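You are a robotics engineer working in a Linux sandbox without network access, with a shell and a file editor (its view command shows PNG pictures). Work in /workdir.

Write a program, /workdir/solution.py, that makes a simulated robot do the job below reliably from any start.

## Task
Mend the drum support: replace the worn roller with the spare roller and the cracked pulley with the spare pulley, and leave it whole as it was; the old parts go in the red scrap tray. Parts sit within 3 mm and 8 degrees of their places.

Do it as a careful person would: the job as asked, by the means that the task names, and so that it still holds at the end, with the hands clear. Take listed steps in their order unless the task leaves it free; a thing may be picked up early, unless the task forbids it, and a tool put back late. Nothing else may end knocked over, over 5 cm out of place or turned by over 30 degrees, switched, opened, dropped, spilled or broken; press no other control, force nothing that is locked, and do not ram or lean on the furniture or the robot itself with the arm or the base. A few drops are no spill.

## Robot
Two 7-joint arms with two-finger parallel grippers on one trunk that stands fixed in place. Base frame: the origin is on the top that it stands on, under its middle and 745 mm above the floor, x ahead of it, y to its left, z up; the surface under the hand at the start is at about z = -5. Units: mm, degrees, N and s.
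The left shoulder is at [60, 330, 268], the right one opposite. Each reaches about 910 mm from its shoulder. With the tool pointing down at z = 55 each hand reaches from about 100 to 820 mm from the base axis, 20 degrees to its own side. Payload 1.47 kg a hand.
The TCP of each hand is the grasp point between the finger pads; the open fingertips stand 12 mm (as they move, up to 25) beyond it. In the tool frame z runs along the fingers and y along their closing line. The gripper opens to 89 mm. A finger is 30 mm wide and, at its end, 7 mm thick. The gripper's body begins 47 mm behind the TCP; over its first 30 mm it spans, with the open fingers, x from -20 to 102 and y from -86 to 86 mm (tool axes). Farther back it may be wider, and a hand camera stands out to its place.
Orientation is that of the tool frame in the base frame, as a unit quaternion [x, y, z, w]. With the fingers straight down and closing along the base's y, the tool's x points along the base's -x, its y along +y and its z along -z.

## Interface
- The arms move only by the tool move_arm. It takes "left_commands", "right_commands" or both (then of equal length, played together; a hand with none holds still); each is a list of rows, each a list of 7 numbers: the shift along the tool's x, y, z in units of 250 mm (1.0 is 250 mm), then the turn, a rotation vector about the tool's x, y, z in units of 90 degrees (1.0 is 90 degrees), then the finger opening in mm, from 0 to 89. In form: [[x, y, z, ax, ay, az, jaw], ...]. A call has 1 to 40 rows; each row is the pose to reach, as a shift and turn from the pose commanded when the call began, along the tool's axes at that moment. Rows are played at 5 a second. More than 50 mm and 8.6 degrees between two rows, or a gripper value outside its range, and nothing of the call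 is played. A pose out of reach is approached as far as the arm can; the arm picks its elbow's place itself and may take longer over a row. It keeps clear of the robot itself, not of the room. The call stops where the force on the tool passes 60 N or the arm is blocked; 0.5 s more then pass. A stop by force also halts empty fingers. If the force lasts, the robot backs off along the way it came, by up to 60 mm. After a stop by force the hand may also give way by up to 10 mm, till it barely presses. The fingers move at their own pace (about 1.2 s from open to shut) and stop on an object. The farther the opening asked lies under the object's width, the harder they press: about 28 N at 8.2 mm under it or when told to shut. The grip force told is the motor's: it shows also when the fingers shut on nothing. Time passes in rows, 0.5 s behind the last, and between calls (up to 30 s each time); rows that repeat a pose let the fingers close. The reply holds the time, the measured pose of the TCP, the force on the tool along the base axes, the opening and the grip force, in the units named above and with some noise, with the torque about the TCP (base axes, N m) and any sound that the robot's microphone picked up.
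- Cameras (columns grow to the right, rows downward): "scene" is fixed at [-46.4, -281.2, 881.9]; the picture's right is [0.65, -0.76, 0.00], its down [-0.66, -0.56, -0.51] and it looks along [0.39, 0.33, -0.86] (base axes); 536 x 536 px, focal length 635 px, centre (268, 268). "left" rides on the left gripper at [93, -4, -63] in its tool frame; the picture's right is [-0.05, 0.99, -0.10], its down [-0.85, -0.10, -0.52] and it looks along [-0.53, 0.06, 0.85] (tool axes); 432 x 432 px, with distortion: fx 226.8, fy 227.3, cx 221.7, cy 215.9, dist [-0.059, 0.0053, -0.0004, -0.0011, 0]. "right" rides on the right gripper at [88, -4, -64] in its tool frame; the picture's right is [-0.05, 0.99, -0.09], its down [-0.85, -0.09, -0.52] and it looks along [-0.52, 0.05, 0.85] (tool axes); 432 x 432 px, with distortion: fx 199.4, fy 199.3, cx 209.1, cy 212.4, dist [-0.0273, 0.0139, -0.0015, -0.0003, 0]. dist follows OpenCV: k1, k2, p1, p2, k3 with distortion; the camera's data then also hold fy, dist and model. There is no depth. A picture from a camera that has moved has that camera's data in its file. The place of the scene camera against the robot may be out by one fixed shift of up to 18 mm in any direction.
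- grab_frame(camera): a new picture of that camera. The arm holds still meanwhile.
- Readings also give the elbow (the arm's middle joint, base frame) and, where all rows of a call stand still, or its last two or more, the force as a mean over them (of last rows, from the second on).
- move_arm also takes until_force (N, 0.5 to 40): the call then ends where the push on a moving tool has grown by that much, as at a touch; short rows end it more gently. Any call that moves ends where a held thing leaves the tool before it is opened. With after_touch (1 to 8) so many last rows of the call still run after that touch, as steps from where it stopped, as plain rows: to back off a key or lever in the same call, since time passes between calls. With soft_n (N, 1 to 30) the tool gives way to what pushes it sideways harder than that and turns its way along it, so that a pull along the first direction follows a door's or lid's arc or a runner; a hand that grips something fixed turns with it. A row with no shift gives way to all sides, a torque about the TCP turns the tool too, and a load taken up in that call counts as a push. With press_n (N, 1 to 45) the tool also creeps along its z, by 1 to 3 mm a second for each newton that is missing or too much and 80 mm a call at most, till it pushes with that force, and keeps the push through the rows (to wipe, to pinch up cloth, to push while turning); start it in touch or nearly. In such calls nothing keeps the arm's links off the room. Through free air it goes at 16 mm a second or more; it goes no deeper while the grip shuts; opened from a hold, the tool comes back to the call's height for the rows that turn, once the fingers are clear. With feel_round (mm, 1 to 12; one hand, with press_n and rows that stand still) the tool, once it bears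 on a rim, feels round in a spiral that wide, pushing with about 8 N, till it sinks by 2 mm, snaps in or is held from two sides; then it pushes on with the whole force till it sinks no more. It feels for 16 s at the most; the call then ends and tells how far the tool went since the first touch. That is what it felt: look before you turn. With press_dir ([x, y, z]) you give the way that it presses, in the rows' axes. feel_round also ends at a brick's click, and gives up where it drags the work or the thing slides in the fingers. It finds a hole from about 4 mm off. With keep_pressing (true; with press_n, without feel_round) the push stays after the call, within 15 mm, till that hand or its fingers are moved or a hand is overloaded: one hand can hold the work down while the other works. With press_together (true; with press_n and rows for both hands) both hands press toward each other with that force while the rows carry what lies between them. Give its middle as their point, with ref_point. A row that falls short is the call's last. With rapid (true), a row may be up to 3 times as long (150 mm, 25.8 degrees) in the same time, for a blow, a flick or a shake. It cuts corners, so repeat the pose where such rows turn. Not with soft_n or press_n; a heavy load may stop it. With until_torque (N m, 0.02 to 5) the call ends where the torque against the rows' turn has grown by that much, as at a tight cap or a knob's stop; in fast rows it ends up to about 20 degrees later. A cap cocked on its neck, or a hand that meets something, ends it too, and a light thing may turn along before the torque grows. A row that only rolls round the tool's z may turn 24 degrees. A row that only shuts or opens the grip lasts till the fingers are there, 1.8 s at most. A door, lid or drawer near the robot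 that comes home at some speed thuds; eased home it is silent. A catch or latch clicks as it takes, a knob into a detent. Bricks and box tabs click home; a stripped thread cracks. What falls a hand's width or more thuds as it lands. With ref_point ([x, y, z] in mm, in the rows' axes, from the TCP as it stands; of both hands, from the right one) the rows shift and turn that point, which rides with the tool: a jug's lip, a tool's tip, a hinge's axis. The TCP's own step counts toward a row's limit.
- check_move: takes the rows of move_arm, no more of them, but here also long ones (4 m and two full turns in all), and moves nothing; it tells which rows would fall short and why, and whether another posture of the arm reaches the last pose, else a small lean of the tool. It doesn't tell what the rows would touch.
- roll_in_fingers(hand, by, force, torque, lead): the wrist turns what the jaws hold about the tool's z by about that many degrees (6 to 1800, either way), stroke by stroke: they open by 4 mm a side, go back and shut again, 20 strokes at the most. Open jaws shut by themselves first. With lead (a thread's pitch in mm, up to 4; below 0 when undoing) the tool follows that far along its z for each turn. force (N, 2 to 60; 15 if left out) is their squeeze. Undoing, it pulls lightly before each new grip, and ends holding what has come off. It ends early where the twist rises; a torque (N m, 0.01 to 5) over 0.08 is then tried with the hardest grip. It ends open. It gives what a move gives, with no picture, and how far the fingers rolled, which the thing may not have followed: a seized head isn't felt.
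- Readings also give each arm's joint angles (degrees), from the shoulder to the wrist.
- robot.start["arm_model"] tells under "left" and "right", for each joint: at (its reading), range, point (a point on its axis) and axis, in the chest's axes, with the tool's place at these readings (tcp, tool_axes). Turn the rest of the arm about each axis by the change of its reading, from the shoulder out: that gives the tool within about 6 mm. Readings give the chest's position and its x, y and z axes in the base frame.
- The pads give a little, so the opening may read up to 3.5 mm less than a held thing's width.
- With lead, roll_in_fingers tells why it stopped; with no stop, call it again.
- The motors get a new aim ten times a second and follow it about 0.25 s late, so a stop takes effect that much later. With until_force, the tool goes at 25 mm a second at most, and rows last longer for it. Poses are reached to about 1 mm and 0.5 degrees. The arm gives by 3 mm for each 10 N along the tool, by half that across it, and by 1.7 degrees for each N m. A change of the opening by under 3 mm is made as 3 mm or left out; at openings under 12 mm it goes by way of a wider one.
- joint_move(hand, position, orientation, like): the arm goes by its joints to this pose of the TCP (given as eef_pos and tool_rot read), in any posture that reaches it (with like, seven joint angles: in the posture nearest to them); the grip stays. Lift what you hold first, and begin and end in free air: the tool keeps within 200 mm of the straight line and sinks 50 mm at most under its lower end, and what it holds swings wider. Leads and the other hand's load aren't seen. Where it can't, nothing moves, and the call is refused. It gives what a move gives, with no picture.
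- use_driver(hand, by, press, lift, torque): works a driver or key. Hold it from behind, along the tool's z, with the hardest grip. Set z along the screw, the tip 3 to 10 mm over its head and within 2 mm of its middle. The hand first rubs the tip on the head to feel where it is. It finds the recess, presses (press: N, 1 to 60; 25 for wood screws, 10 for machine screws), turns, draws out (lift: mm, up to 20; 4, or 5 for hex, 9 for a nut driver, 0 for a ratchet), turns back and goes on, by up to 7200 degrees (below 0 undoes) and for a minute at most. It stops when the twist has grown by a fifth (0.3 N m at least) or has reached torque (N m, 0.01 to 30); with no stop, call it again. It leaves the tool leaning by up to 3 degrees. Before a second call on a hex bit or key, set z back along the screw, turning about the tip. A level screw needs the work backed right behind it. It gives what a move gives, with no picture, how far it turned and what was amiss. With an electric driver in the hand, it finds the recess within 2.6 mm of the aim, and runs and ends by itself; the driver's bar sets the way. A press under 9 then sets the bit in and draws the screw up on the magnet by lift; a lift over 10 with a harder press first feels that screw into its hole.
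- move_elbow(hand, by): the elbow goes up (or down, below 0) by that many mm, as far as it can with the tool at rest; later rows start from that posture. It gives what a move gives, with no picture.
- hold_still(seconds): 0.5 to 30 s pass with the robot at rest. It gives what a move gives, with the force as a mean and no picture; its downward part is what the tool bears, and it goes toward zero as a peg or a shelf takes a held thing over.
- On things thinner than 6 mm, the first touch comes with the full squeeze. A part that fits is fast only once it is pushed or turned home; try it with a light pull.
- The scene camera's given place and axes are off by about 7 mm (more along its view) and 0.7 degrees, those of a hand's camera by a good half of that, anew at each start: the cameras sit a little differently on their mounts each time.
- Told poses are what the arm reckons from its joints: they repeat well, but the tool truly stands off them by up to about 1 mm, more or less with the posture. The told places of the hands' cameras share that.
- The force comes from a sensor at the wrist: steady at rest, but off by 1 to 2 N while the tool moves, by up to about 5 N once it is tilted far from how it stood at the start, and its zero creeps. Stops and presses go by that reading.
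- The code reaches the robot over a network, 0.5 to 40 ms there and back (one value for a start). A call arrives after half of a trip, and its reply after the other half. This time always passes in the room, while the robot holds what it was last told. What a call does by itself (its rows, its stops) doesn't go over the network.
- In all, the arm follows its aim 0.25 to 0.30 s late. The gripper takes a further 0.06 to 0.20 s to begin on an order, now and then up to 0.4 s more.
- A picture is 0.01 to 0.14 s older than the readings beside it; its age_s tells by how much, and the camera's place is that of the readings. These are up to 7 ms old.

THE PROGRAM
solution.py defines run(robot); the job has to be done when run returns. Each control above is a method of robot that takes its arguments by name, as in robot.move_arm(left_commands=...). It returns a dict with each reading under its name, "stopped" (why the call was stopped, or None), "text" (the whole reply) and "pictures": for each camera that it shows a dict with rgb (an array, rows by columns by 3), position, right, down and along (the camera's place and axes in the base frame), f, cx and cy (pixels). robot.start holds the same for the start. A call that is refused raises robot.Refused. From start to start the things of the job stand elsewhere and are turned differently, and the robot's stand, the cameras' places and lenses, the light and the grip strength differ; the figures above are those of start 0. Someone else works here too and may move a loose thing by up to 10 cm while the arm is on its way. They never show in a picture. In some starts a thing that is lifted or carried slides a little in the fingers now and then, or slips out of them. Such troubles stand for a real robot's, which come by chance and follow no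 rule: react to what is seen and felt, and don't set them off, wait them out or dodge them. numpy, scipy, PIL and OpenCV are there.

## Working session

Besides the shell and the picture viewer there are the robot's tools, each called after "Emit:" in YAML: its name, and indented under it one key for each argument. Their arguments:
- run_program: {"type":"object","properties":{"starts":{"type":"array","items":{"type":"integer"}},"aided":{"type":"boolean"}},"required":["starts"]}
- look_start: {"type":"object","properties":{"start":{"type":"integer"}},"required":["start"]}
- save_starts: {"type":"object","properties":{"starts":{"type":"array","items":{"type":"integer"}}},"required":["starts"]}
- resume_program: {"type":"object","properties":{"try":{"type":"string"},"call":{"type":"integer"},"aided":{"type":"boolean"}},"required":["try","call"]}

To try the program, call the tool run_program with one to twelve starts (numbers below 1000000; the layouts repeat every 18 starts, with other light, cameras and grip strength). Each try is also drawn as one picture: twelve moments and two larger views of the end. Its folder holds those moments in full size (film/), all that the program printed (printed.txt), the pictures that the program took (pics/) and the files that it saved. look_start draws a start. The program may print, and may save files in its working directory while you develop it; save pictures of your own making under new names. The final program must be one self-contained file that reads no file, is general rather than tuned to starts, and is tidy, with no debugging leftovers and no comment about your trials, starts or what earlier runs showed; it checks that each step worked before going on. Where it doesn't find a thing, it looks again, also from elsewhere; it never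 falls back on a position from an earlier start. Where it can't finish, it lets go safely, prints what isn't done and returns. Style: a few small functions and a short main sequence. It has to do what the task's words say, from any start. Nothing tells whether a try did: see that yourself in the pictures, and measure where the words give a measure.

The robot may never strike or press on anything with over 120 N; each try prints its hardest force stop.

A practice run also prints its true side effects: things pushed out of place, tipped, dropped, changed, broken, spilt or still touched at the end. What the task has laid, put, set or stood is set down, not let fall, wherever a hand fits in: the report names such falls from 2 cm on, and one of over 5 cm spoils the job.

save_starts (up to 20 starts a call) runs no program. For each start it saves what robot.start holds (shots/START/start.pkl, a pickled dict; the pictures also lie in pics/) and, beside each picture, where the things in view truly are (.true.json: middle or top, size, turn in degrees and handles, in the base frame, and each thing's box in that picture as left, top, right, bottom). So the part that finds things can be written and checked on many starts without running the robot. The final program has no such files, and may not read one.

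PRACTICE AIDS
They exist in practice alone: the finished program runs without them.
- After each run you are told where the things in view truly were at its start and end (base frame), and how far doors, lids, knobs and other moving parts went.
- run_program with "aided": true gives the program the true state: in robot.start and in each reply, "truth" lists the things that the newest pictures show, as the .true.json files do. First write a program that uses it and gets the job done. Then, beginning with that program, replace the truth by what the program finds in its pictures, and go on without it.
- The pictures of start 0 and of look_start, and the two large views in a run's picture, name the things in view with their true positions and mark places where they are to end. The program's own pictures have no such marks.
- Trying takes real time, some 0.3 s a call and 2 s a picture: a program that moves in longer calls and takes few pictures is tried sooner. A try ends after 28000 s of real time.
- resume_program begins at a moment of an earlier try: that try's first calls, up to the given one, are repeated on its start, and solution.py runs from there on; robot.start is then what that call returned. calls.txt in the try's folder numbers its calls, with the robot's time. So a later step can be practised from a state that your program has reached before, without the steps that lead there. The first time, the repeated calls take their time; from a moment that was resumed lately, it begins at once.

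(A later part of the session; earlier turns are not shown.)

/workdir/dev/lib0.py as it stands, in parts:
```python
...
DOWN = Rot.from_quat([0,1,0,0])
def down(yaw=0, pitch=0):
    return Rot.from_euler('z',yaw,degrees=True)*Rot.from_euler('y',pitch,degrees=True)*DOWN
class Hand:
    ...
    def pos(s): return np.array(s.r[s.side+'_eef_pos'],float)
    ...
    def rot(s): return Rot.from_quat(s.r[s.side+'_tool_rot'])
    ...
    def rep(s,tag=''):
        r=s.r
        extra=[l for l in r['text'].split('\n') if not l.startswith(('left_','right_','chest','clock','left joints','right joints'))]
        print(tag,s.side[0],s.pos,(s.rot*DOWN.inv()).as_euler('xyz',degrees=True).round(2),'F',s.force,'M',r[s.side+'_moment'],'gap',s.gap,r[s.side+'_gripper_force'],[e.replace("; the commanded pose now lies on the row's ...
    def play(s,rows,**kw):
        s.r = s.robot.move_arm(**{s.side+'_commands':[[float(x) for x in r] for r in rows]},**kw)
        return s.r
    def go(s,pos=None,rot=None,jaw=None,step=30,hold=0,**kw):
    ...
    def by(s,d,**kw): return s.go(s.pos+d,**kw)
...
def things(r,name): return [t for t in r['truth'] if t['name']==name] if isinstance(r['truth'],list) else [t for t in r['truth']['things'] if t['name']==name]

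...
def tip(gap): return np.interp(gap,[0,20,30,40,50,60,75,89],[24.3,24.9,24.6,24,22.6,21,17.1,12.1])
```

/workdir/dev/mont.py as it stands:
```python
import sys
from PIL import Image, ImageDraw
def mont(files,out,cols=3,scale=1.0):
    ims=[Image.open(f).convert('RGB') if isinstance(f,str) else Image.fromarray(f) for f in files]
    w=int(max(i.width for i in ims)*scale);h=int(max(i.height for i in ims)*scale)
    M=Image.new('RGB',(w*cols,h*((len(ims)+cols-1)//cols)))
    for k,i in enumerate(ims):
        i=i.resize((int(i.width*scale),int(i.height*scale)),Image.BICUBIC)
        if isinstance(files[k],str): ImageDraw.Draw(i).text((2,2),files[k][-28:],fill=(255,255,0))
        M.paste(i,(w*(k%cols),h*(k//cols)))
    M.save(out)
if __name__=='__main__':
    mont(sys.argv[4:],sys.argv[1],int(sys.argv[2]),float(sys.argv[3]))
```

```bash
cd /workdir; cut -c1-170 runs/004_start0/printed.txt | head -52
```

```text
sr at r [ 328.3 -235.2   30.4] [-1.03 -0.   -0.11] F [ -6.7 -11.3  24. ] M [-1.0, 0.43, -0.1] gap 73.5 12.9 []
sr shut r [ 329.1 -236.8   35.2] [-2.18  0.45 -0.7 ] F [-14.8 -13.3  43.9] M [-1.71, 0.81, -0.26] gap 57.6 26.6 []
sr (-4, 0) [-4.4 -0.2] -> [-4.8 -0.1] 6.8 [-0.7 -0.8  0.4] [0.0, 0.01, -0.01] True
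sr (-3, 0) [-3.6  0.7] -> [-3.   0.4] 6.7 [-0.7 -0.1  0. ] [0.04, -0.01, -0.01] True
sr (-2, 0) [-1.9  0.7] -> [-0.9 -0.2] 6.1 [-0.1 -0.2 -0.6] [0.03, -0.01, 0.0] True
sr (-1, 0) [ 0.1 -0.7] -> [ 0.1 -0.6] 3.1 [ 3.3  0.9 -0.4] [0.03, -0.09, 0.01] True
sr (0, 0) [ 0.  -0.6] -> [ 0.  -0.7] 3.8 [ 1.1 -0.1 -0.1] [0.02, -0.04, -0.01] True
sr (1, 0) [ 0.8 -0.6] -> [ 0.8 -0.1] 3.1 [-1.  -0.6 -1. ] [0.07, 0.03, 0.0] True
sr (2, 0) [1.1 0.1] -> [ 1.1 -0.3] 3.8 [-3.3 -1.2  0.3] [-0.01, 0.1, 0.0] True
sr (3, 0) [ 1.2 -0.2] -> [ 1.3 -0.3] 3.6 [-0.5 -0.5 -0.4] [0.04, 0.01, 0.01] True
sr (4, 0) [1.3 0. ] -> [ 1.7 -0.2] 3.9 [ 0.1 -0.4 -0.7] [0.06, 0.0, -0.01] True
sr (0, -3) [ 0.7 -2.1] -> [ 0.8 -1.8] 5.6 [ 2.   2.  -0.5] [0.1, -0.04, -0.01] True
sr (0, -2) [ 0.7 -1.6] -> [ 1.  -1.5] 4.2 [ 3.5  4.5 -3.1] [0.22, -0.11, -0.02] True
sr (0, -1) [-0.1 -1.8] -> [-0.1 -1.9] 5.9 [ 0.8  0.5 -0.1] [0.09, 0.04, 0.0] True
sr (0, 1) [ 0.6 -0.2] -> [ 0.6 -0.3] 2.5 [ 1.2 -0.4 -0.3] [0.06, -0.02, 0.0] True
sr (0, 2) [1.1 0.4] -> [0.9 0.4] 3.7 [ 0.1 -1.2 -0.7] [0.02, -0.03, 0.0] True
sr (0, 3) [1.3 0.6] -> [1.2 0.7] 3.7 [-0.2 -1.5 -0.6] [0.06, -0.01, 0.0] True
seated r [361.8 162.9  57.1] [-0.11 -0.11  0.  ] F [ 1.2 -1.5  0.2] M [0.07, -0.04, 0.0] gap 57.6 26.1 ['stopped in row 25 (right hand): the force on the tool changed by 
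    [('spare rol', [361.0, 163.0, 36.0], 0), ('thrust co', [252.0, 243.0, 9.0], 0), ('retaining', [250.0, 162.0, 13.0], 0), ('retaining', [249.0, 64.0, 13.0], 0), ('drum 
sp at r [ 318.3 -304.6   39.2] [-0.11 -0.11 -0.23] F [ 0.1 -0.2 -0.4] M [0.04, 0.0, 0.01] gap 63.3 0.2 []
sp shut r [ 318.7 -304.6   39.6] [-0.23 -0.23 -0.23] F [ 0.7 -0.8  0.7] M [-0.01, -0.02, 0.03] gap 51.3 24.4 []
sp (-3, 0) [-2.8  0.5] -> [-2.8  0.3] 0.2 [-0.3 -0.5 -0.1] [0.04, -0.01, 0.02] True
sp (-2, 0) [-1.8 -0.6] -> [-2.2  0.1] 0.3 [ 0.  -0.4  0. ] [0.06, -0.01, 0.02] True
sp (-1, 0) [-1.9  0.4] -> [ 0.1 -0.3] -3.1 [ 0.8  0.1 -1.2] [0.06, -0.06, 0.01] True
sp (0, 0) [-0.2 -0.3] -> [0.  0.2] -7.1 [ 0.2 -0.3 -0.7] [0.05, -0.01, 0.0] False
sp (1, 0) [0.6 0.6] -> [ 1.1 -0.1] -6.3 [ 0.  -0.1 -1. ] [0.03, -0.01, 0.01] False
sp (2, 0) [1.8 0.2] -> [1.5 0.1] -2.1 [ 0.  -0.5 -1. ] [0.06, 0.04, 0.01] True
sp (3, 0) [ 3.7 -0.8] -> [2.1 0.2] -1.1 [-0.7 -0.1 -0.7] [0.06, 0.05, 0.01] True
seated r [360.2  64.4  61.2] [-0.   -0.34  0.23] F [ 0.2 -0.4  0.1] M [0.02, 0.02, 0.01] gap 51.3 24.7 ['stopped in row 23 (right hand): the force on the tool changed by 
    [('spare rol', [361.0, 163.0, 36.0], 0), ('spare pul', [360.0, 64.0, 36.0], 0), ('thrust co', [252.0, 243.0, 9.0], 0), ('retaining', [250.0, 162.0, 13.0], 0), ('retai
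col at l [252.  242.6  29.5] [-0.34  0.11 -0.23] F [-0.2  0.1  0.2] M [0.0, -0.03, 0.0] gap 37.2 0.0 []
col shut l [252.8 242.6  29.3] [-0.    0.46 -0.23] F [ 0.  -0.1  0.2] M [0.01, -0.03, 0.0] gap 24.9 24.2 []
col (-4, 0) [-5.  -0.5] -> [-3.6 -0.3] -0.8 [-0.4  0.1  0.5] [0.01, -0.04, 0.01] True
col (-3, 0) [-3.4 -0.3] -> [-2.9 -0.3] -0.7 [-0.3  0.   0.7] [0.02, -0.01, 0.0] True
col (-2, 0) [-1.5  0.4] -> [-1.5  0. ] -0.8 [0.2 0.3 0.1] [0.01, -0.06, 0.01] True
col (-1, 0) [-1.7 -0.3] -> [0.  0.4] -4.5 [ 0.9 -0.3 -0.5] [-0.02, -0.06, 0.0] True
col (0, 0) [-0.1  0. ] -> [ 0.3 -0.3] -6.5 [-0.4  0.1 -0.1] [0.0, -0.05, 0.0] False
col (1, 0) [ 1.5 -0.1] -> [0.  0.1] -2.0 [-0.2  0.1 -0.2] [0.0, -0.02, 0.0] True
col (2, 0) [2.2 0.1] -> [ 1.4 -0.1] -1.5 [-0.7  0.4  0.2] [0.01, -0.01, 0.01] True
col (3, 0) [ 3.5 -0.4] -> [ 3.2 -0.5] -0.8 [-0.4  0.2  0.3] [-0.03, -0.04, 0.0] True
col (4, 0) [3. 0.] -> [ 3.5 -0.3] -0.5 [0.  0.4 0.5] [-0.03, 0.0, 0.01] True
seated l [361.5 163.   73.1] [-0.11 -0.34  0.  ] F [-0.2  0.3  0.4] M [0.02, -0.02, 0.0] gap 24.9 23.7 ['stopped in row 18 (left hand): the force on the tool changed by a
    [('spare rol', [361.0, 163.0, 36.0], 0), ('spare pul', [360.0, 64.0, 36.0], 0), ('thrust co', [361.0, 163.0, 52.0], 0), ('retaining', [250.0, 162.0, 13.0], 0), ('reta
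cap at l [250.5 162.4  31. ] [-0.34  0.    0.11] F [-0.4 -0.1  0.5] M [0.04, -0.07, 0.0] gap 41.7 0.0 []
cap shut l [250.4 162.3  31.1] [-0.   -0.34  0.11] F [-0.3 -0.3  0.7] M [0.03, -0.05, 0.0] gap 29.7 25.0 []
cap (-4, 0) [-4.6 -0.5] -> [-3.5 -0.9] 0.6 [-0.5  0.2  0.8] [0.01, -0.06, 0.01] True
cap (-3, 0) [-3.  -0.2] -> [-2.9 -0.5] 0.5 [-0.3  0.2  0.5] [-0.01, -0.02, 0.0] True
cap (-2, 0) [-2.8  0. ] -> [-0.6  0.2] -2.0 [ 0.8  0.6 -0.2] [0.01, -0.06, 0.01] True
cap (-1, 0) [-0.5  0. ] -> [-0.7  0.3] -2.3 [0.5 0.3 0.2] [0.02, -0.03, 0.01] True
cap (0, 0) [-0.1 -0.3] -> [0.1 0.1] -6.5 [-0.3  0.   0.1] [0.02, -0.04, 0.01] False
cap (1, 0) [ 0.8 -0.7] -> [ 0.6 -0.4] -1.2 [-0.5  0.5  0.3] [0.0, -0.04, 0.0] True
cap (2, 0) [ 2.1 -0.2] -> [ 2.5 -0.1] 0.4 [-0.7  0.2  0.6] [0.02, -0.06, 0.02] True
```

```bash
cd /workdir; cat dev/lib0.py > solution.py; cat >> solution.py <<'EOF'
def run(robot):
    L,R=Hand(robot,'left'),Hand(robot,'right')
    w=np.array([361.2,162.8,36]);p=np.array([360,64.2,36]);sr=np.array([328,-233,14.]);sp=np.array([318,-305,14.])
    zb=3.7
    def at(H,xy,z,**k):
        H.go([xy[0],xy[1],z],down(),**k)
    at(L,w,200)
    c=L.pos.copy()
    for d,n,h in [((0,0,0),1,0),((0,0,30),1,0),((0,0,0),1,0),((0,0,0),1,5),((0,0,30),3,0),((0,0,0),1,0),((0,0,0),1,5),((1,0,0),1,0),((0,0,0),1,0),((-1,0,0),1,0),((.3,0,0),1,0),((.3,0,0),1,0),((.3,0,0),1,0),((.3,0,0),1,0),((-.3,0,0),1,0),((-.3,0,0),1,0),((-.3,0,0),1,0),((0,0,2),1,0),((0,0,2),1,0),((0,0,2),1,0),((0,0,2),1,0),((0,0,2),1,0),((0,0,2),1,0),((0,50,0),2,0),((0,0,0),1,0),((0,-50,0),2,0),((0,0,0),1,0)]:
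        d=np.array(d,float)
        rows=[[*(d*k/n/250),0,0,0,L.jaw] for k in range(1,n+1)]
        L.play(rows+rows[-1:]*h); c+=d*[-1,1,-1]
        print(d,n,h,L.pos-c,(L.rot*DOWN.inv()).as_euler('xyz',degrees=True))
    def take(H,xy,ztip,d,tag):
        z=ztip+tip(d)
        at(H,xy,150,jaw=d+12);at(H,xy,z+35);at(H,xy,z,step=10);at(H,xy,z)
        H.play([[0,0,0,0,0,0,d-10]]*2);H.jaw=d-10;at(H,xy,150)
    def trial(H,z):
      for o in [(0,0),(1.5,0),(0,-2),(3,0),(-3,3)]:
        q=w[:2]+o
        at(H,q,z+4);at(H,q,z-7,step=1,until_force=3);H.rep('touch %s'%(o,));t=H.r['clock']
        H.play([[0,0,0,0,0,0,H.jaw]]*2,press_n=8,feel_round=5);H.rep('  feel %.1f'%(H.r['clock']-t))
        at(H,H.pos,z+4,step=4)
    take(L,[252,243],zb+1.5,25,'col');at(L,w,150);trial(L,73+1.5+tip(25))
    z=73+1.5+tip(25)
    for o in [(0,0),(1.5,0),(0,-1.5),(2.5,0)]:
        q=w[:2]+o
        at(L,q,z+4);t=L.r['clock'];L.play([[0,0,0,0,0,0,L.jaw]]*15,press_n=5,soft_n=1);L.rep('soft %s %.1f'%(o,L.r['clock']-t))
        at(L,L.pos,z+4,step=4)
EOF
```

```text
(no output)
```

Emit:
resume_program:
  try: "003_start0"
  call: 123
  aided: true

```text
start 0: the program ran to its end; ended at 263 s after 67 calls; force stops 0; side effects: dr collar0 is still touched; picture: runs/005_start0/film.png
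truly, at the start (base frame, mm): spare roller middle [328.0, -233.0, 14.0], turned -16.0 degrees; support roller middle [359.0, -35.0, 36.0], turned -91.0 degrees; spare pulley middle [318.0, -305.0, 14.0], turned -28.0 degrees; thrust collar middle [361.0, 163.0, 52.0], turned -91.0 degrees; thrust collar middle [359.0, -35.0, 52.0], turned -91.0 degrees; retaining cap middle [361.0, 163.0, 68.0], turned -91.0 degrees; retaining cap middle [359.0, -35.0, 68.0], turned -91.0 degrees; retaining cap middle [360.0, 64.0, 57.0], turned -91.0 degrees; worn roller middle [361.0, 163.0, 36.0], turned -91.0 degrees; cracked pulley middle [360.0, 64.0, 36.0], turned -91.0 degrees; scrap top [396.0, 343.0, 7.0], turned 98.0 degrees; red scrap tray middle [396.0, 343.0, 18.0], turned 98.0 degrees; drum support middle [366.0, 64.0, 38.0], turned -91.0 degrees; roller kit board middle [358.0, 50.0, 5.0], turned -91.0 degrees; leaflet middle [654.0, 11.0, 127.0], turned -94.0 degrees
truly, at the end (base frame, mm): spare roller middle [328.0, -233.0, 14.0], turned -16.0 degrees; support roller middle [359.0, -35.0, 36.0], turned -91.0 degrees; spare pulley middle [318.0, -305.0, 14.0], turned -28.0 degrees; thrust collar middle [363.0, 163.0, 80.0], turned -91.0 degrees; thrust collar middle [359.0, -35.0, 52.0], turned -91.0 degrees; retaining cap middle [250.0, 162.0, 13.0], turned -91.0 degrees; retaining cap middle [359.0, -35.0, 68.0], turned -91.0 degrees; retaining cap middle [249.0, 64.0, 13.0], turned -91.0 degrees; worn roller middle [396.0, 383.0, 18.0], turned -91.0 degrees; cracked pulley middle [397.0, 302.0, 18.0], turned -91.0 degrees; scrap top [396.0, 343.0, 7.0], turned 98.0 degrees; drum support middle [366.0, 64.0, 38.0], turned -91.0 degrees; roller kit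 board middle [358.0, 50.0, 5.0], turned -91.0 degrees; red scrap tray middle [396.0, 343.0, 18.0], turned 98.0 degrees; leaflet middle [654.0, 11.0, 127.0], turned -94.0 degrees; hose seal box middle [651.0, -547.0, 30.0], turned -65.0 degrees
0.57 -0.34] F [-0.4  0.   2.3] M [0.06, -0.01, 0.0] gap 24.9 24.7 ['the left tool went since the first touch: [-0.8, 1.0, 0.1]', 'stopped in row 2 (left hand): it sank and bears again, or is held from two sides; the commanded pose is now the measured one']
touch (1.5, 0) l [362.3 162.7  92.9] [ 0.23  0.   -0.23] F [-0.2 -0.1  0.1] M [0.02, -0.03, 0.01] gap 24.9 25.2 []
  feel 19.5 l [362.2 162.   51.6] [1.03 0.23 0.35] F [ 3.9 13.8  5.1] M [0.17, -0.05, -0.02] gap 24.9 25.3 ['the left tool went since the first touch: [-0.5, -0.8, -0.3]']
touch (0, -2) l [362.  161.7  98.3] [0.23 0.   0.  ] F [-0.1  2.   1.3] M [0.06, -0.06, 0.01] gap 24.9 25.4 ['stopped in row 9 (left hand): the force on the tool changed by as much as was asked']
  feel 11.4 l [361.3 162.8  51.6] [ 0.   -0.57 -0.34] F [0.3 0.  0.6] M [0.04, -0.06, 0.0] gap 24.9 25.0 ['the left tool went since the first touch: [-0.8, 0.7, 0.0]', 'stopped in row 2 (left hand): it sank and bears again, or is held from two sides; the commanded pose is now the measured one']
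touch (3, 0) l [364.5 162.3  99. ] [ 0.34  0.11 -0.11] F [-0.4  0.4  0.6] M [-0.01, -0.06, 0.01] gap 24.9 24.6 ['stopped in row 7 (left hand): the force on the tool changed by as much as was asked']
  feel 8.2 l [361.6 163.3  51.4] [ 0.34  0.46 -0.34] F [-0.2 -0.6  0.2] M [0.03, -0.08, 0.01] gap 24.9 24.6 ['the left tool went since the first touch: [-3.5, 1.4, -47.5]', 'stopped in row 2 (left hand): it sank and bears again, or is held from two sides; the commanded pose is now the measured one']
touch (-3, 3) l [358.1 165.2  98.7] [-0.11  0.    0.23] F [ 0.  -0.3  0.8] M [0.04, -0.01, 0.0] gap 24.9 25.1 ['stopped in row 8 (left hand): the force on the tool changed by as much as was asked']
  feel 8.0 l [361.8 163.4  51.3] [0.34 0.57 0.  ] F [-0.4 -0.2  0.9] M [0.01, -0.05, 0.0] gap 24.9 25.1 ['the left tool went since the first touch: [2.3, -1.1, -47.4]', 'stopped in row 2 (left hand): it sank and bears again, or is held from two sides; the commanded pose is now the measured one']
soft (0, 0) 3.6 l [361.7 162.5  74.2] [ 0.34 -0.23  0.11] F [-0.2  0.   0. ] M [0.01, -0.02, 0.01] gap 24.9 25.0 []
soft (1.5, 0) 3.5 l [362.3 162.7  73.8] [-0.12  0.11 -0.46] F [-0.1 -0.1 -0.2] M [0.02, -0.02, 0.0] gap 24.9 25.4 []
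soft (0, -1.5) 3.6 l [361.3 162.3  76.6] [ 0.34 -0.34  0.11] F [-0.1  0.1 -0.2] M [0.0, -0.03, 0.01] gap 24.9 25.2 []
soft (2.5, 0) 3.5 l [364.9 162.3  98.8] [-0.23  0.    0.  ] F [-0.1 -0.5  4.4] M [0.03, -0.01, 0.01] gap 24.9 25.0 []
```

```bash
cd /workdir; cut -c1-330 runs/005_start0/printed.txt | head -33
```

```text
[0. 0. 0.] 1 0 [0. 0. 0.] [ 0.23 -0.    0.23]
[ 0.  0. 30.] 1 0 [ 0.3 -1.  -0.2] [ 0.23 -0.11 -0.34]
[0. 0. 0.] 1 0 [ 0.5 -0.9 -0.1] [ 0.23 -0.11 -0.34]
[0. 0. 0.] 1 5 [ 0.5 -0.9 -0.1] [ 0.23 -0.11 -0.34]
[ 0.  0. 30.] 3 0 [ 0.1 -0.6 -0.1] [ 0.34  0.   -0.34]
[0. 0. 0.] 1 0 [ 0.  -0.3  0.1] [ 0.23 -0.11 -0.34]
[0. 0. 0.] 1 5 [ 0.1 -0.4  0.1] [ 0.23 -0.11 -0.34]
[1. 0. 0.] 1 0 [ 0.2 -1.4  0.2] [ 0.23 -0.11 -0.34]
[0. 0. 0.] 1 0 [ 0.3 -1.3  0.2] [ 0.23 -0.11 -0.34]
[-1.  0.  0.] 1 0 [ 0.2 -0.6  0.1] [ 0.23 -0.11 -0.34]
[0.3 0.  0. ] 1 0 [ 0.4 -0.7  0. ] [ 0.23 -0.11 -0.34]
[0.3 0.  0. ] 1 0 [ 0.7 -0.7  0.1] [ 0.23 -0.11 -0.34]
[0.3 0.  0. ] 1 0 [ 0.2 -1.   0. ] [ 0.23 -0.11 -0.34]
[0.3 0.  0. ] 1 0 [ 0.6 -1.   0. ] [ 0.23 -0.11 -0.34]
[-0.3  0.   0. ] 1 0 [ 0.3 -1.   0. ] [ 0.23 -0.11 -0.34]
[-0.3  0.   0. ] 1 0 [ 0. -1.  0.] [ 0.23 -0.11 -0.34]
[-0.3  0.   0. ] 1 0 [ 0.2 -0.4 -0.1] [ 0.23 -0.11 -0.34]
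[0. 0. 2.] 1 0 [ 0.2 -0.5 -0.1] [ 0.23 -0.11 -0.34]
[0. 0. 2.] 1 0 [ 0.4 -0.6 -0.1] [ 0.23  0.   -0.34]
[0. 0. 2.] 1 0 [ 0.2 -0.7  0.3] [ 0.23  0.   -0.34]
[0. 0. 2.] 1 0 [ 0.1 -0.6  0. ] [ 0.34  0.   -0.34]
[0. 0. 2.] 1 0 [ 0.2 -0.6 -0.3] [ 0.23 -0.11 -0.34]
[0. 0. 2.] 1 0 [ 0.3 -0.4 -0.3] [ 0.23  0.   -0.23]
[ 0. 50.  0.] 2 0 [-0.4 -1.1  0.1] [ 0.11 -0.11 -0.34]
[0. 0. 0.] 1 0 [ 0.  -1.4  0.3] [ 0.23 -0.11 -0.34]
[  0. -50.   0.] 2 0 [ 0.5 -1.1  0.1] [ 0.34  0.   -0.23]
[0. 0. 0.] 1 0 [ 0.3 -0.9  0.4] [ 0.23 -0.11 -0.34]
touch (0, 0) l [361.6 162.7  92.8] [-0.23  0.11 -0.  ] F [0.  0.1 0. ] M [0.0, 0.0, 0.01] gap 24.9 24.8 []
  feel 7.4 l [361.6 163.6  52.3] [-0.57 -0.57 -0.34] F [-0.4  0.   2.3] M [0.06, -0.01, 0.0] gap 24.9 24.7 ['the left tool went since the first touch: [-0.8, 1.0, 0.1]', 'stopped in row 2 (left hand): it sank and bears again, or is held from two sides; the commanded pose is now the measured one']
touch (1.5, 0) l [362.3 162.7  92.9] [ 0.23  0.   -0.23] F [-0.2 -0.1  0.1] M [0.02, -0.03, 0.01] gap 24.9 25.2 []
  feel 19.5 l [362.2 162.   51.6] [1.03 0.23 0.35] F [ 3.9 13.8  5.1] M [0.17, -0.05, -0.02] gap 24.9 25.3 ['the left tool went since the first touch: [-0.5, -0.8, -0.3]']
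touch (0, -2) l [362.  161.7  98.3] [0.23 0.   0.  ] F [-0.1  2.   1.3] M [0.06, -0.06, 0.01] gap 24.9 25.4 ['stopped in row 9 (left hand): the force on the tool changed by as much as was asked']
  feel 11.4 l [361.3 162.8  51.6] [ 0.   -0.57 -0.34] F [0.3 0.  0.6] M [0.04, -0.06, 0.0] gap 24.9 25.0 ['the left tool went since the first touch: [-0.8, 0.7, 0.0]', 'stopped in row 2 (left hand): it sank and bears again, or is held from two sides; the commanded pose is now the measured one']
```

Emit:
save_starts:
  starts: [18,19,20,33,36,51,1000,5001,77777,999999]

```text
shots/18: start.pkl, pics/000_scene.true.json, pics/000_right.true.json, pics/000_left.true.json
shots/19: start.pkl, pics/000_scene.true.json, pics/000_right.true.json, pics/000_left.true.json
shots/20: start.pkl, pics/000_scene.true.json, pics/000_right.true.json, pics/000_left.true.json
shots/33: start.pkl, pics/000_scene.true.json, pics/000_right.true.json, pics/000_left.true.json
shots/36: start.pkl, pics/000_scene.true.json, pics/000_right.true.json, pics/000_left.true.json
shots/51: start.pkl, pics/000_scene.true.json, pics/000_right.true.json, pics/000_left.true.json
shots/1000: start.pkl, pics/000_scene.true.json, pics/000_right.true.json, pics/000_left.true.json
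shots/5001: start.pkl, pics/000_scene.true.json, pics/000_right.true.json, pics/000_left.true.json
shots/77777: start.pkl, pics/000_scene.true.json, pics/000_right.true.json, pics/000_left.true.json
shots/999999: start.pkl, pics/000_scene.true.json, pics/000_right.true.json, pics/000_left.true.json
```

```bash
cd /workdir; python3 -c "
import json,pickle,numpy as np
from scipy.spatial.transform import Rotation as R
for s in [0,18,36,1,19,15,33,51,10,1000,5001,17,77777,9,999999]:
    T={}
    for c in ['scene','left','right']:
        for t in json.load(open(f'shots/{s}/pics/000_{c}.true.json'))['things']:
            T[t['name']]=t
    d=pickle.load(open(f'shots/{s}/start.pkl','rb'))
    cam=[(R.from_quat(d[h+'_tool_rot']).inv().apply(d['pictures'][h]['position']-d[h+'_eef_pos']).round().astype(int).tolist(),R.from_quat(d[h+'_tool_rot']).inv().apply(d['pictures'][h]['along']).round(2).tolist(),int(d['pictures'][h]['f'])) for h in ['left','right']]
    print(s,[[int(x) for x in T[n]['centre']] for n in ['worn roller','spare roller','spare pulley']],cam)
"; F=""; for s in 1 2 3 4 5 6 7 8 9 10 13 15; do F="$F shots/$s/pics/000_right.png shots/$s/pics/000_left.png"; done; python3 dev/mont.py tmp/a.png 6 0.7 $F
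```

```text
0 [[361, 163, 36], [328, -233, 14], [318, -305, 14]] [([93, -3, -63], [-0.53, 0.06, 0.85], 226), ([88, -4, -64], [-0.52, 0.05, 0.85], 199)]
18 [[361, 163, 36], [328, -233, 14], [318, -305, 14]] [([93, 5, -64], [-0.52, 0.0, 0.85], 229), ([90, -5, -65], [-0.51, 0.04, 0.86], 199)]
36 [[361, 163, 36], [328, -233, 14], [318, -305, 14]] [([92, -2, -63], [-0.55, 0.0, 0.83], 211), ([89, -1, -60], [-0.58, 0.04, 0.81], 207)]
1 [[327, 107, 31], [422, -286, 10], [313, -291, 10]] [([91, 1, -63], [-0.48, 0.06, 0.88], 206), ([95, 0, -65], [-0.47, -0.01, 0.88], 212)]
19 [[327, 107, 31], [422, -286, 10], [313, -291, 10]] [([83, 6, -61], [-0.5, -0.01, 0.86], 164), ([84, -1, -63], [-0.52, -0.04, 0.85], 199)]
15 [[315, 128, 36], [347, -329, 16], [295, -385, 11]] [([89, -5, -66], [-0.51, -0.03, 0.86], 229), ([92, -2, -65], [-0.46, 0.02, 0.89], 208)]
33 [[315, 128, 36], [347, -329, 16], [295, -385, 11]] [([86, -3, -65], [-0.56, 0.05, 0.83], 183), ([91, 0, -62], [-0.5, 0.04, 0.87], 215)]
51 [[315, 128, 36], [347, -329, 16], [295, -385, 11]] [([90, -4, -62], [-0.58, 0.03, 0.81], 252), ([93, -6, -63], [-0.49, -0.03, 0.87], 168)]
10 [[373, 131, 36], [475, -269, 15], [506, -197, 15]] [([95, 1, -67], [-0.53, -0.03, 0.85], 168), ([88, -4, -62], [-0.49, 0.04, 0.87], 212)]
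1000 [[373, 131, 36], [475, -269, 15], [506, -197, 15]] [([92, 5, -66], [-0.5, -0.03, 0.87], 207), ([90, 1, -65], [-0.59, -0.01, 0.81], 202)]
5001 [[315, 128, 36], [347, -329, 16], [295, -385, 11]] [([85, 4, -61], [-0.57, -0.03, 0.82], 201), ([89, 3, -66], [-0.55, 0.05, 0.83], 186)]
17 [[338, 99, 37], [447, -233, 16], [366, -368, 16]] [([85, 4, -65], [-0.53, 0.05, 0.84], 192), ([92, 0, -67], [-0.54, 0.03, 0.84], 206)]
77777 [[338, 99, 37], [447, -233, 16], [366, -368, 16]] [([91, 1, -67], [-0.49, -0.06, 0.87], 230), ([88, 0, -60], [-0.5, -0.05, 0.86], 171)]
9 [[362, 104, 39], [443, -209, 19], [513, -316, 19]] [([88, -3, -66], [-0.54, -0.0, 0.84], 212), ([91, 2, -64], [-0.46, -0.07, 0.89], 187)]
999999 [[362, 104, 39], [443, -209, 19], [513, -316, 19]] [([94, -3, -65], [-0.45, 0.04, 0.89], 195), ([92, 1, -67], [-0.48, 0.06, 0.88], 192)]
```

View /workdir/tmp/a.png

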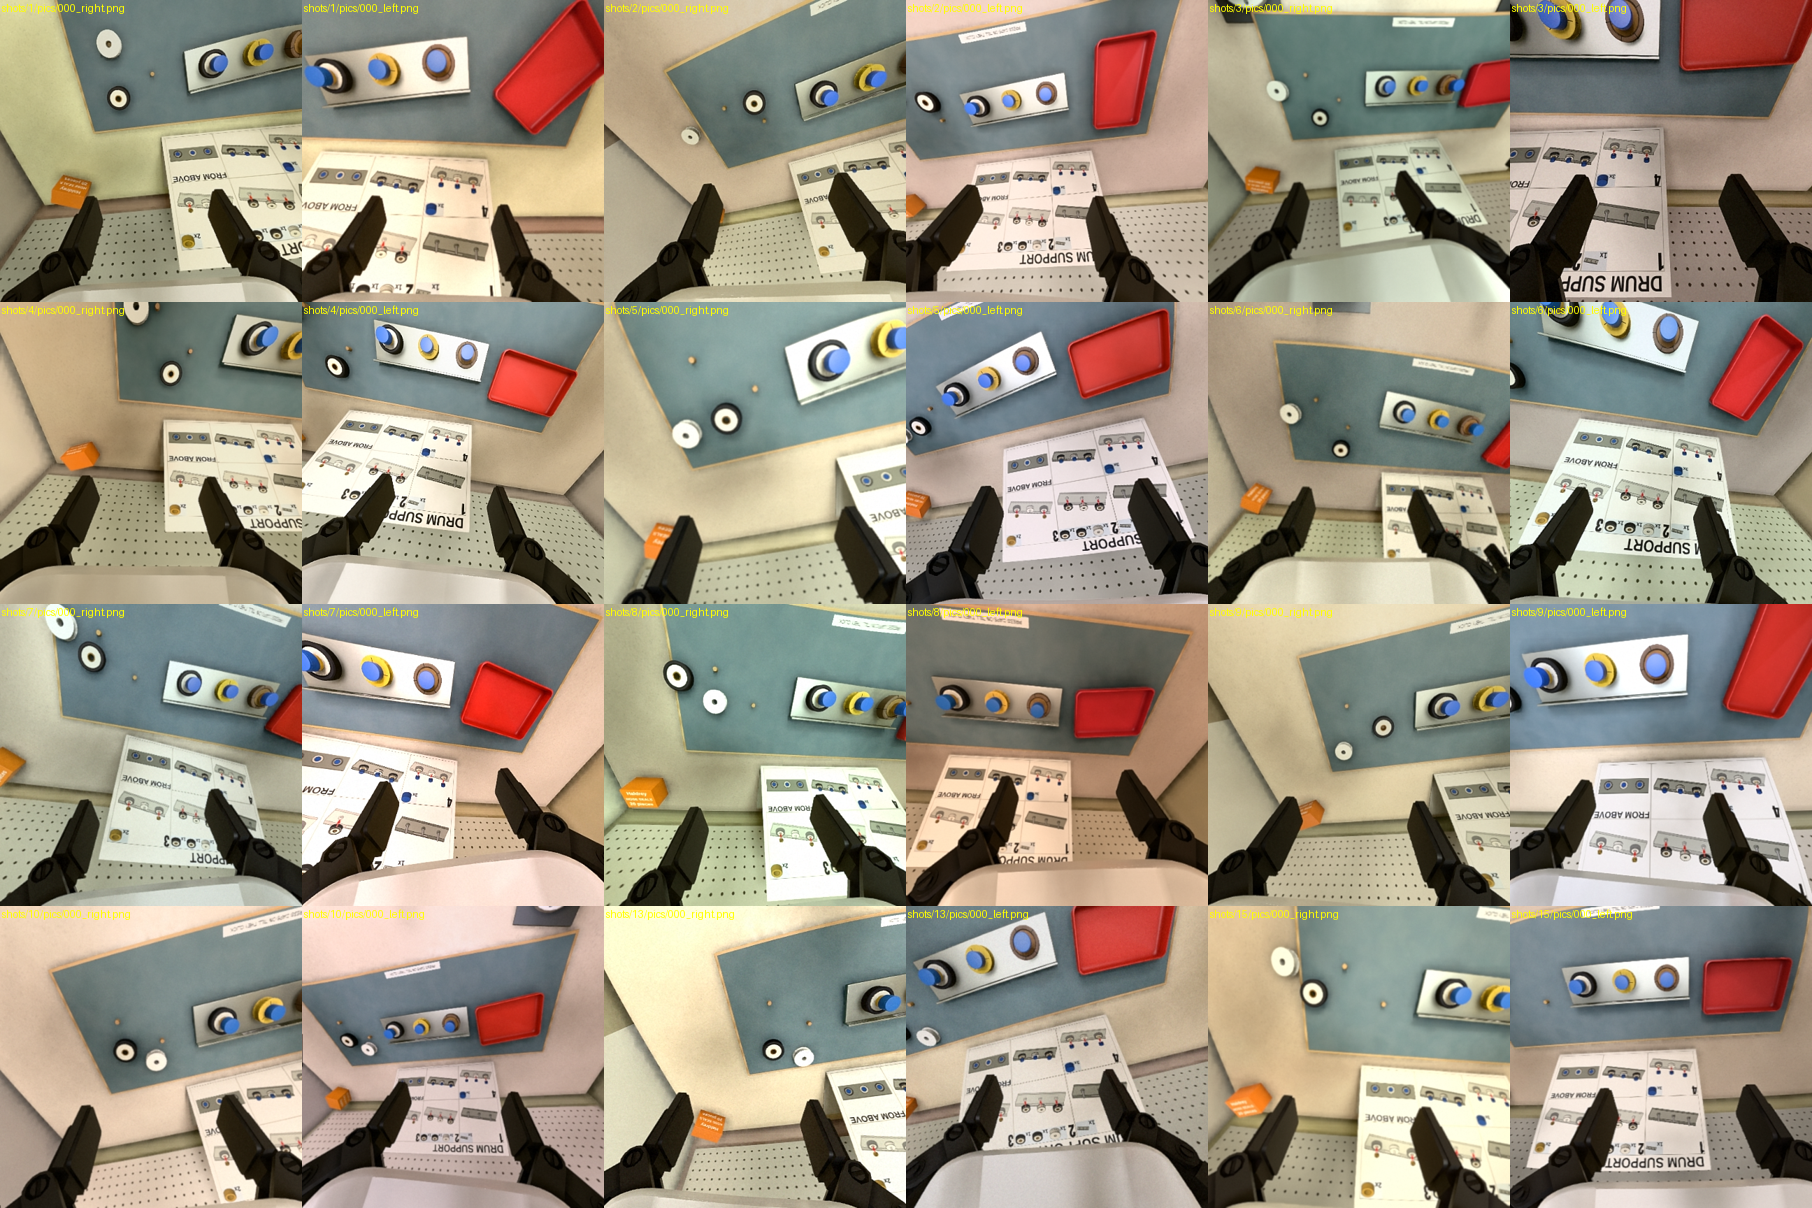

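```bash
cd /workdir; df -h . | tail -1
cat dev/lib0.py > solution.py; cat >> solution.py <<'EOF'
def run(robot):
    L,R=Hand(robot,'left'),Hand(robot,'right')
    LOG=[]
    try: job(robot,L,R,LOG)
    finally: pickle.dump(LOG,open('log.pkl','wb'))
def job(robot,L,R,LOG):
    g=lambda n:things(robot.start,n)[0]
    C=lambda n:np.array(g(n)['centre'])
    w,p=C('worn roller'),C('cracked pulley')
    s=g('roller kit board')['size'][0]/858.6
    zb=w[2]-32.5*s
    D={'retaining cap':(30*s,20*s),'thrust collar':(25*s,11*s),'worn roller':(58*s,22*s),'spare roller':(58*s,22*s),'cracked pulley':(52*s,22*s),'spare pulley':(52*s,22*s)}
    def look(H,tag):
        r=H.look();pic={k:v for k,v in r['pictures'][H.side].items() if k!='rgb'}
        LOG.append(dict(tag=tag,side=H.side,pic=pic,truth=r['truth'],pos=H.pos,quat=H.rot.as_quat(),gap=H.gap,s=s,zb=zb));return r
    def view(H,pt,h,yaw,tag,lean=18):
        o=Rot.from_euler('z',yaw,degrees=True).apply([90-h*np.tan(np.radians(lean)),0,h-63])
        H.go(pt+o,down(yaw),hold=1)
        if 'reach' in H.r['text']: H.rep('SHORT '+tag)
        return look(H,tag)
    def near(r,name,pt):
        c=[t for t in things(r,name)]
        if not c: return None
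        t=min(c,key=lambda t:np.linalg.norm(np.array(t['centre'])-pt))
        if np.linalg.norm(np.array(t['centre'])-pt)>3 or t['tilt']>2: print('OFF',LOG[-1]['tag'],name,pt,t['centre'],t['tilt'])
        return np.array(t['centre'])
    home={'left':[330,400,230],'right':[330,-400,230]}
    R.go(home['right'],down())
    for H in (L,R):
        m=(w+p)/2+[0,0,40]
        view(H,p+[0,0,40],280,0,'survey',22)
        view(H,m,150,-45,'cal');view(H,m,130,0,'cal',25);view(H,m,150,45,'cal')
        H.go(p+[0,0,80],down(),jaw=0,hold=4);H.by([0,0,-40],step=2,until_force=3);LOG[-1]['touch']=H.pos
        H.by([0,0,60],jaw=89)
        if H is R: view(H,p+(p-w)*3.2-[0,0,10],300,0,'spares',22)
        H.go(home[H.side],down())
    safe=zb+75*s+24+15
    def take(H,name,pt,yaws=(0,)):
        d,h=D[name]
        r=view(H,pt,170,0,'find '+name);q=near(r,name,pt);pt=pt if q is None else q
        for yaw in yaws:
            z=pt[2]-h/2+1.5+tip(d)
            for k in range(3):
                H.go([pt[0],pt[1],z+55],down(yaw),jaw=d+12,hold=2);r=look(H,'hover '+name);q=near(r,name,pt)
                if q is None or np.linalg.norm(q-pt)<2: break
                pt=q
            z=pt[2]-h/2+1.5+tip(d)
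            H.go([pt[0],pt[1],z],down(yaw),step=5,until_force=5)
            if not H.r['stopped']: break
            print('blocked',name,yaw,H.pos[2]-z);H.by([0,0,50])
        r=look(H,'around '+name);near(r,name,pt)
        H.jaw=d-10;H.play([[0,0,0,0,0,0,H.jaw]]*2);r=look(H,'shut '+name);q=near(r,name,pt)
        H.off=(pt if q is None else q)-H.pos;H.off=H.rot.inv().apply(H.off)
        H.go([*H.pos[:2],safe],step=10)
        if abs(H.gap-d)>1.5: print('GAP',name,H.gap,d,H.r['text'][-100:])
    def held(H,name):
        r=look(H,'held '+name);q=near(r,name,H.pos+H.rot.apply(H.off))
        if abs(H.gap-D[name][0])>1.5:
            H.rep('LOST '+name);H.jaw=89;r=view(H,np.r_[H.pos[:2],zb],280,0,'lost '+name);print([(t['centre'],t['tilt']) for t in things(r,name)]);raise SystemError
        if q is not None:H.off=H.rot.inv().apply(q-H.pos)
    def rel(H,name):
        H.jaw=D[name][0]+10;H.play([[0,0,0,0,0,0,H.jaw]]*2);H.go([*H.pos[:2],safe],hold=1);return look(H,'left '+name)
    def put(H,name,xy,z0,yaw=0):
        d,h=D[name];H.go([*xy[:2],safe],down(yaw),hold=1);held(H,name)
        H.go([*xy[:2],z0+tip(d)+38]);H.by([0,0,-50],step=4,until_force=4);r=rel(H,name)
        pt=np.r_[xy[:2],z0+h/2];near(r,name,pt);return pt
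    def scrap(name,sgn):
        r=view(L,C('red scrap tray'),260,0,'tray');t=things(r,'red scrap tray')[0];near(r,'red scrap tray',C('red scrap tray'))
        a=np.radians(t['yaw']);put(L,name,np.array(t['centre'][:2])+sgn*38*np.array([np.cos(a),np.sin(a)]),zb+3)
    def fit(H,name,seat,top,foot):
        d,h=D[name];H.go([*seat[:2],safe],down(),hold=1);held(H,name)
        for k in range(2):H.go(np.r_[seat[:2],zb+top*s+h/2+5]-H.rot.apply(H.off),down())
        held(H,name)
        zt=zb+foot*s+h/2-H.rot.apply(H.off)[2]
        H.go([*H.pos[:2],zt-3],step=3,until_force=5)
        if H.pos[2]>zt+3:
            print('feel',name,H.pos[2]-zt-(top-foot)*s)
            H.play([[0,0,0,0,0,0,H.jaw]]*2,press_n=8,feel_round=5)
        if 'cap' in name:
            for k in range(12):
                H.play([[0,0,1/250,0,0,0,H.jaw]])
                if 'heard' in H.r['text']:break
            print('snap',k,H.force)
        if abs(H.pos[2]-zt)>1.5: print('fitted',name,H.pos[2]-zt)
        near(rel(H,name),name,np.r_[seat[:2],zb+foot*s+h/2])
    u=(w-p)/np.linalg.norm(w-p);f=np.array([-u[1],u[0],0])
    Z=lambda q,z:np.r_[q[:2],zb+z*s]
    take(L,'retaining cap',Z(w,65));c1=put(L,'retaining cap',w+f*85-u*35,zb)
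    take(L,'thrust collar',Z(w,49.2));c2=put(L,'thrust collar',w+f*85+u*35,zb)
    take(L,'worn roller',w);scrap('worn roller',1)
    take(L,'retaining cap',Z(p,54));c3=put(L,'retaining cap',p+f*85-u*10,zb)
    take(L,'cracked pulley',p);scrap('cracked pulley',-1)
    L.go(home['left'],down())
    take(R,'spare roller',C('spare roller'),(0,-45,45,-90));fit(R,'spare roller',w,70,21.5)
    take(R,'spare pulley',C('spare pulley'),(0,-45,45,-90));fit(R,'spare pulley',p,59,21.5)
    R.go(home['right'],down())
    take(L,'thrust collar',c2);fit(L,'thrust collar',w,70,43.7)
    take(L,'retaining cap',c1);fit(L,'retaining cap',w,70,55)
    take(L,'retaining cap',c3);fit(L,'retaining cap',p,59,44)
    L.jaw=89;view(L,p+[0,0,40],280,0,'final',22)
    L.go(home['left'],down())
EOF
cp solution.py dev/aided.py
```

```text
/dev/vda        252G  1.5G   80G   2% /
```

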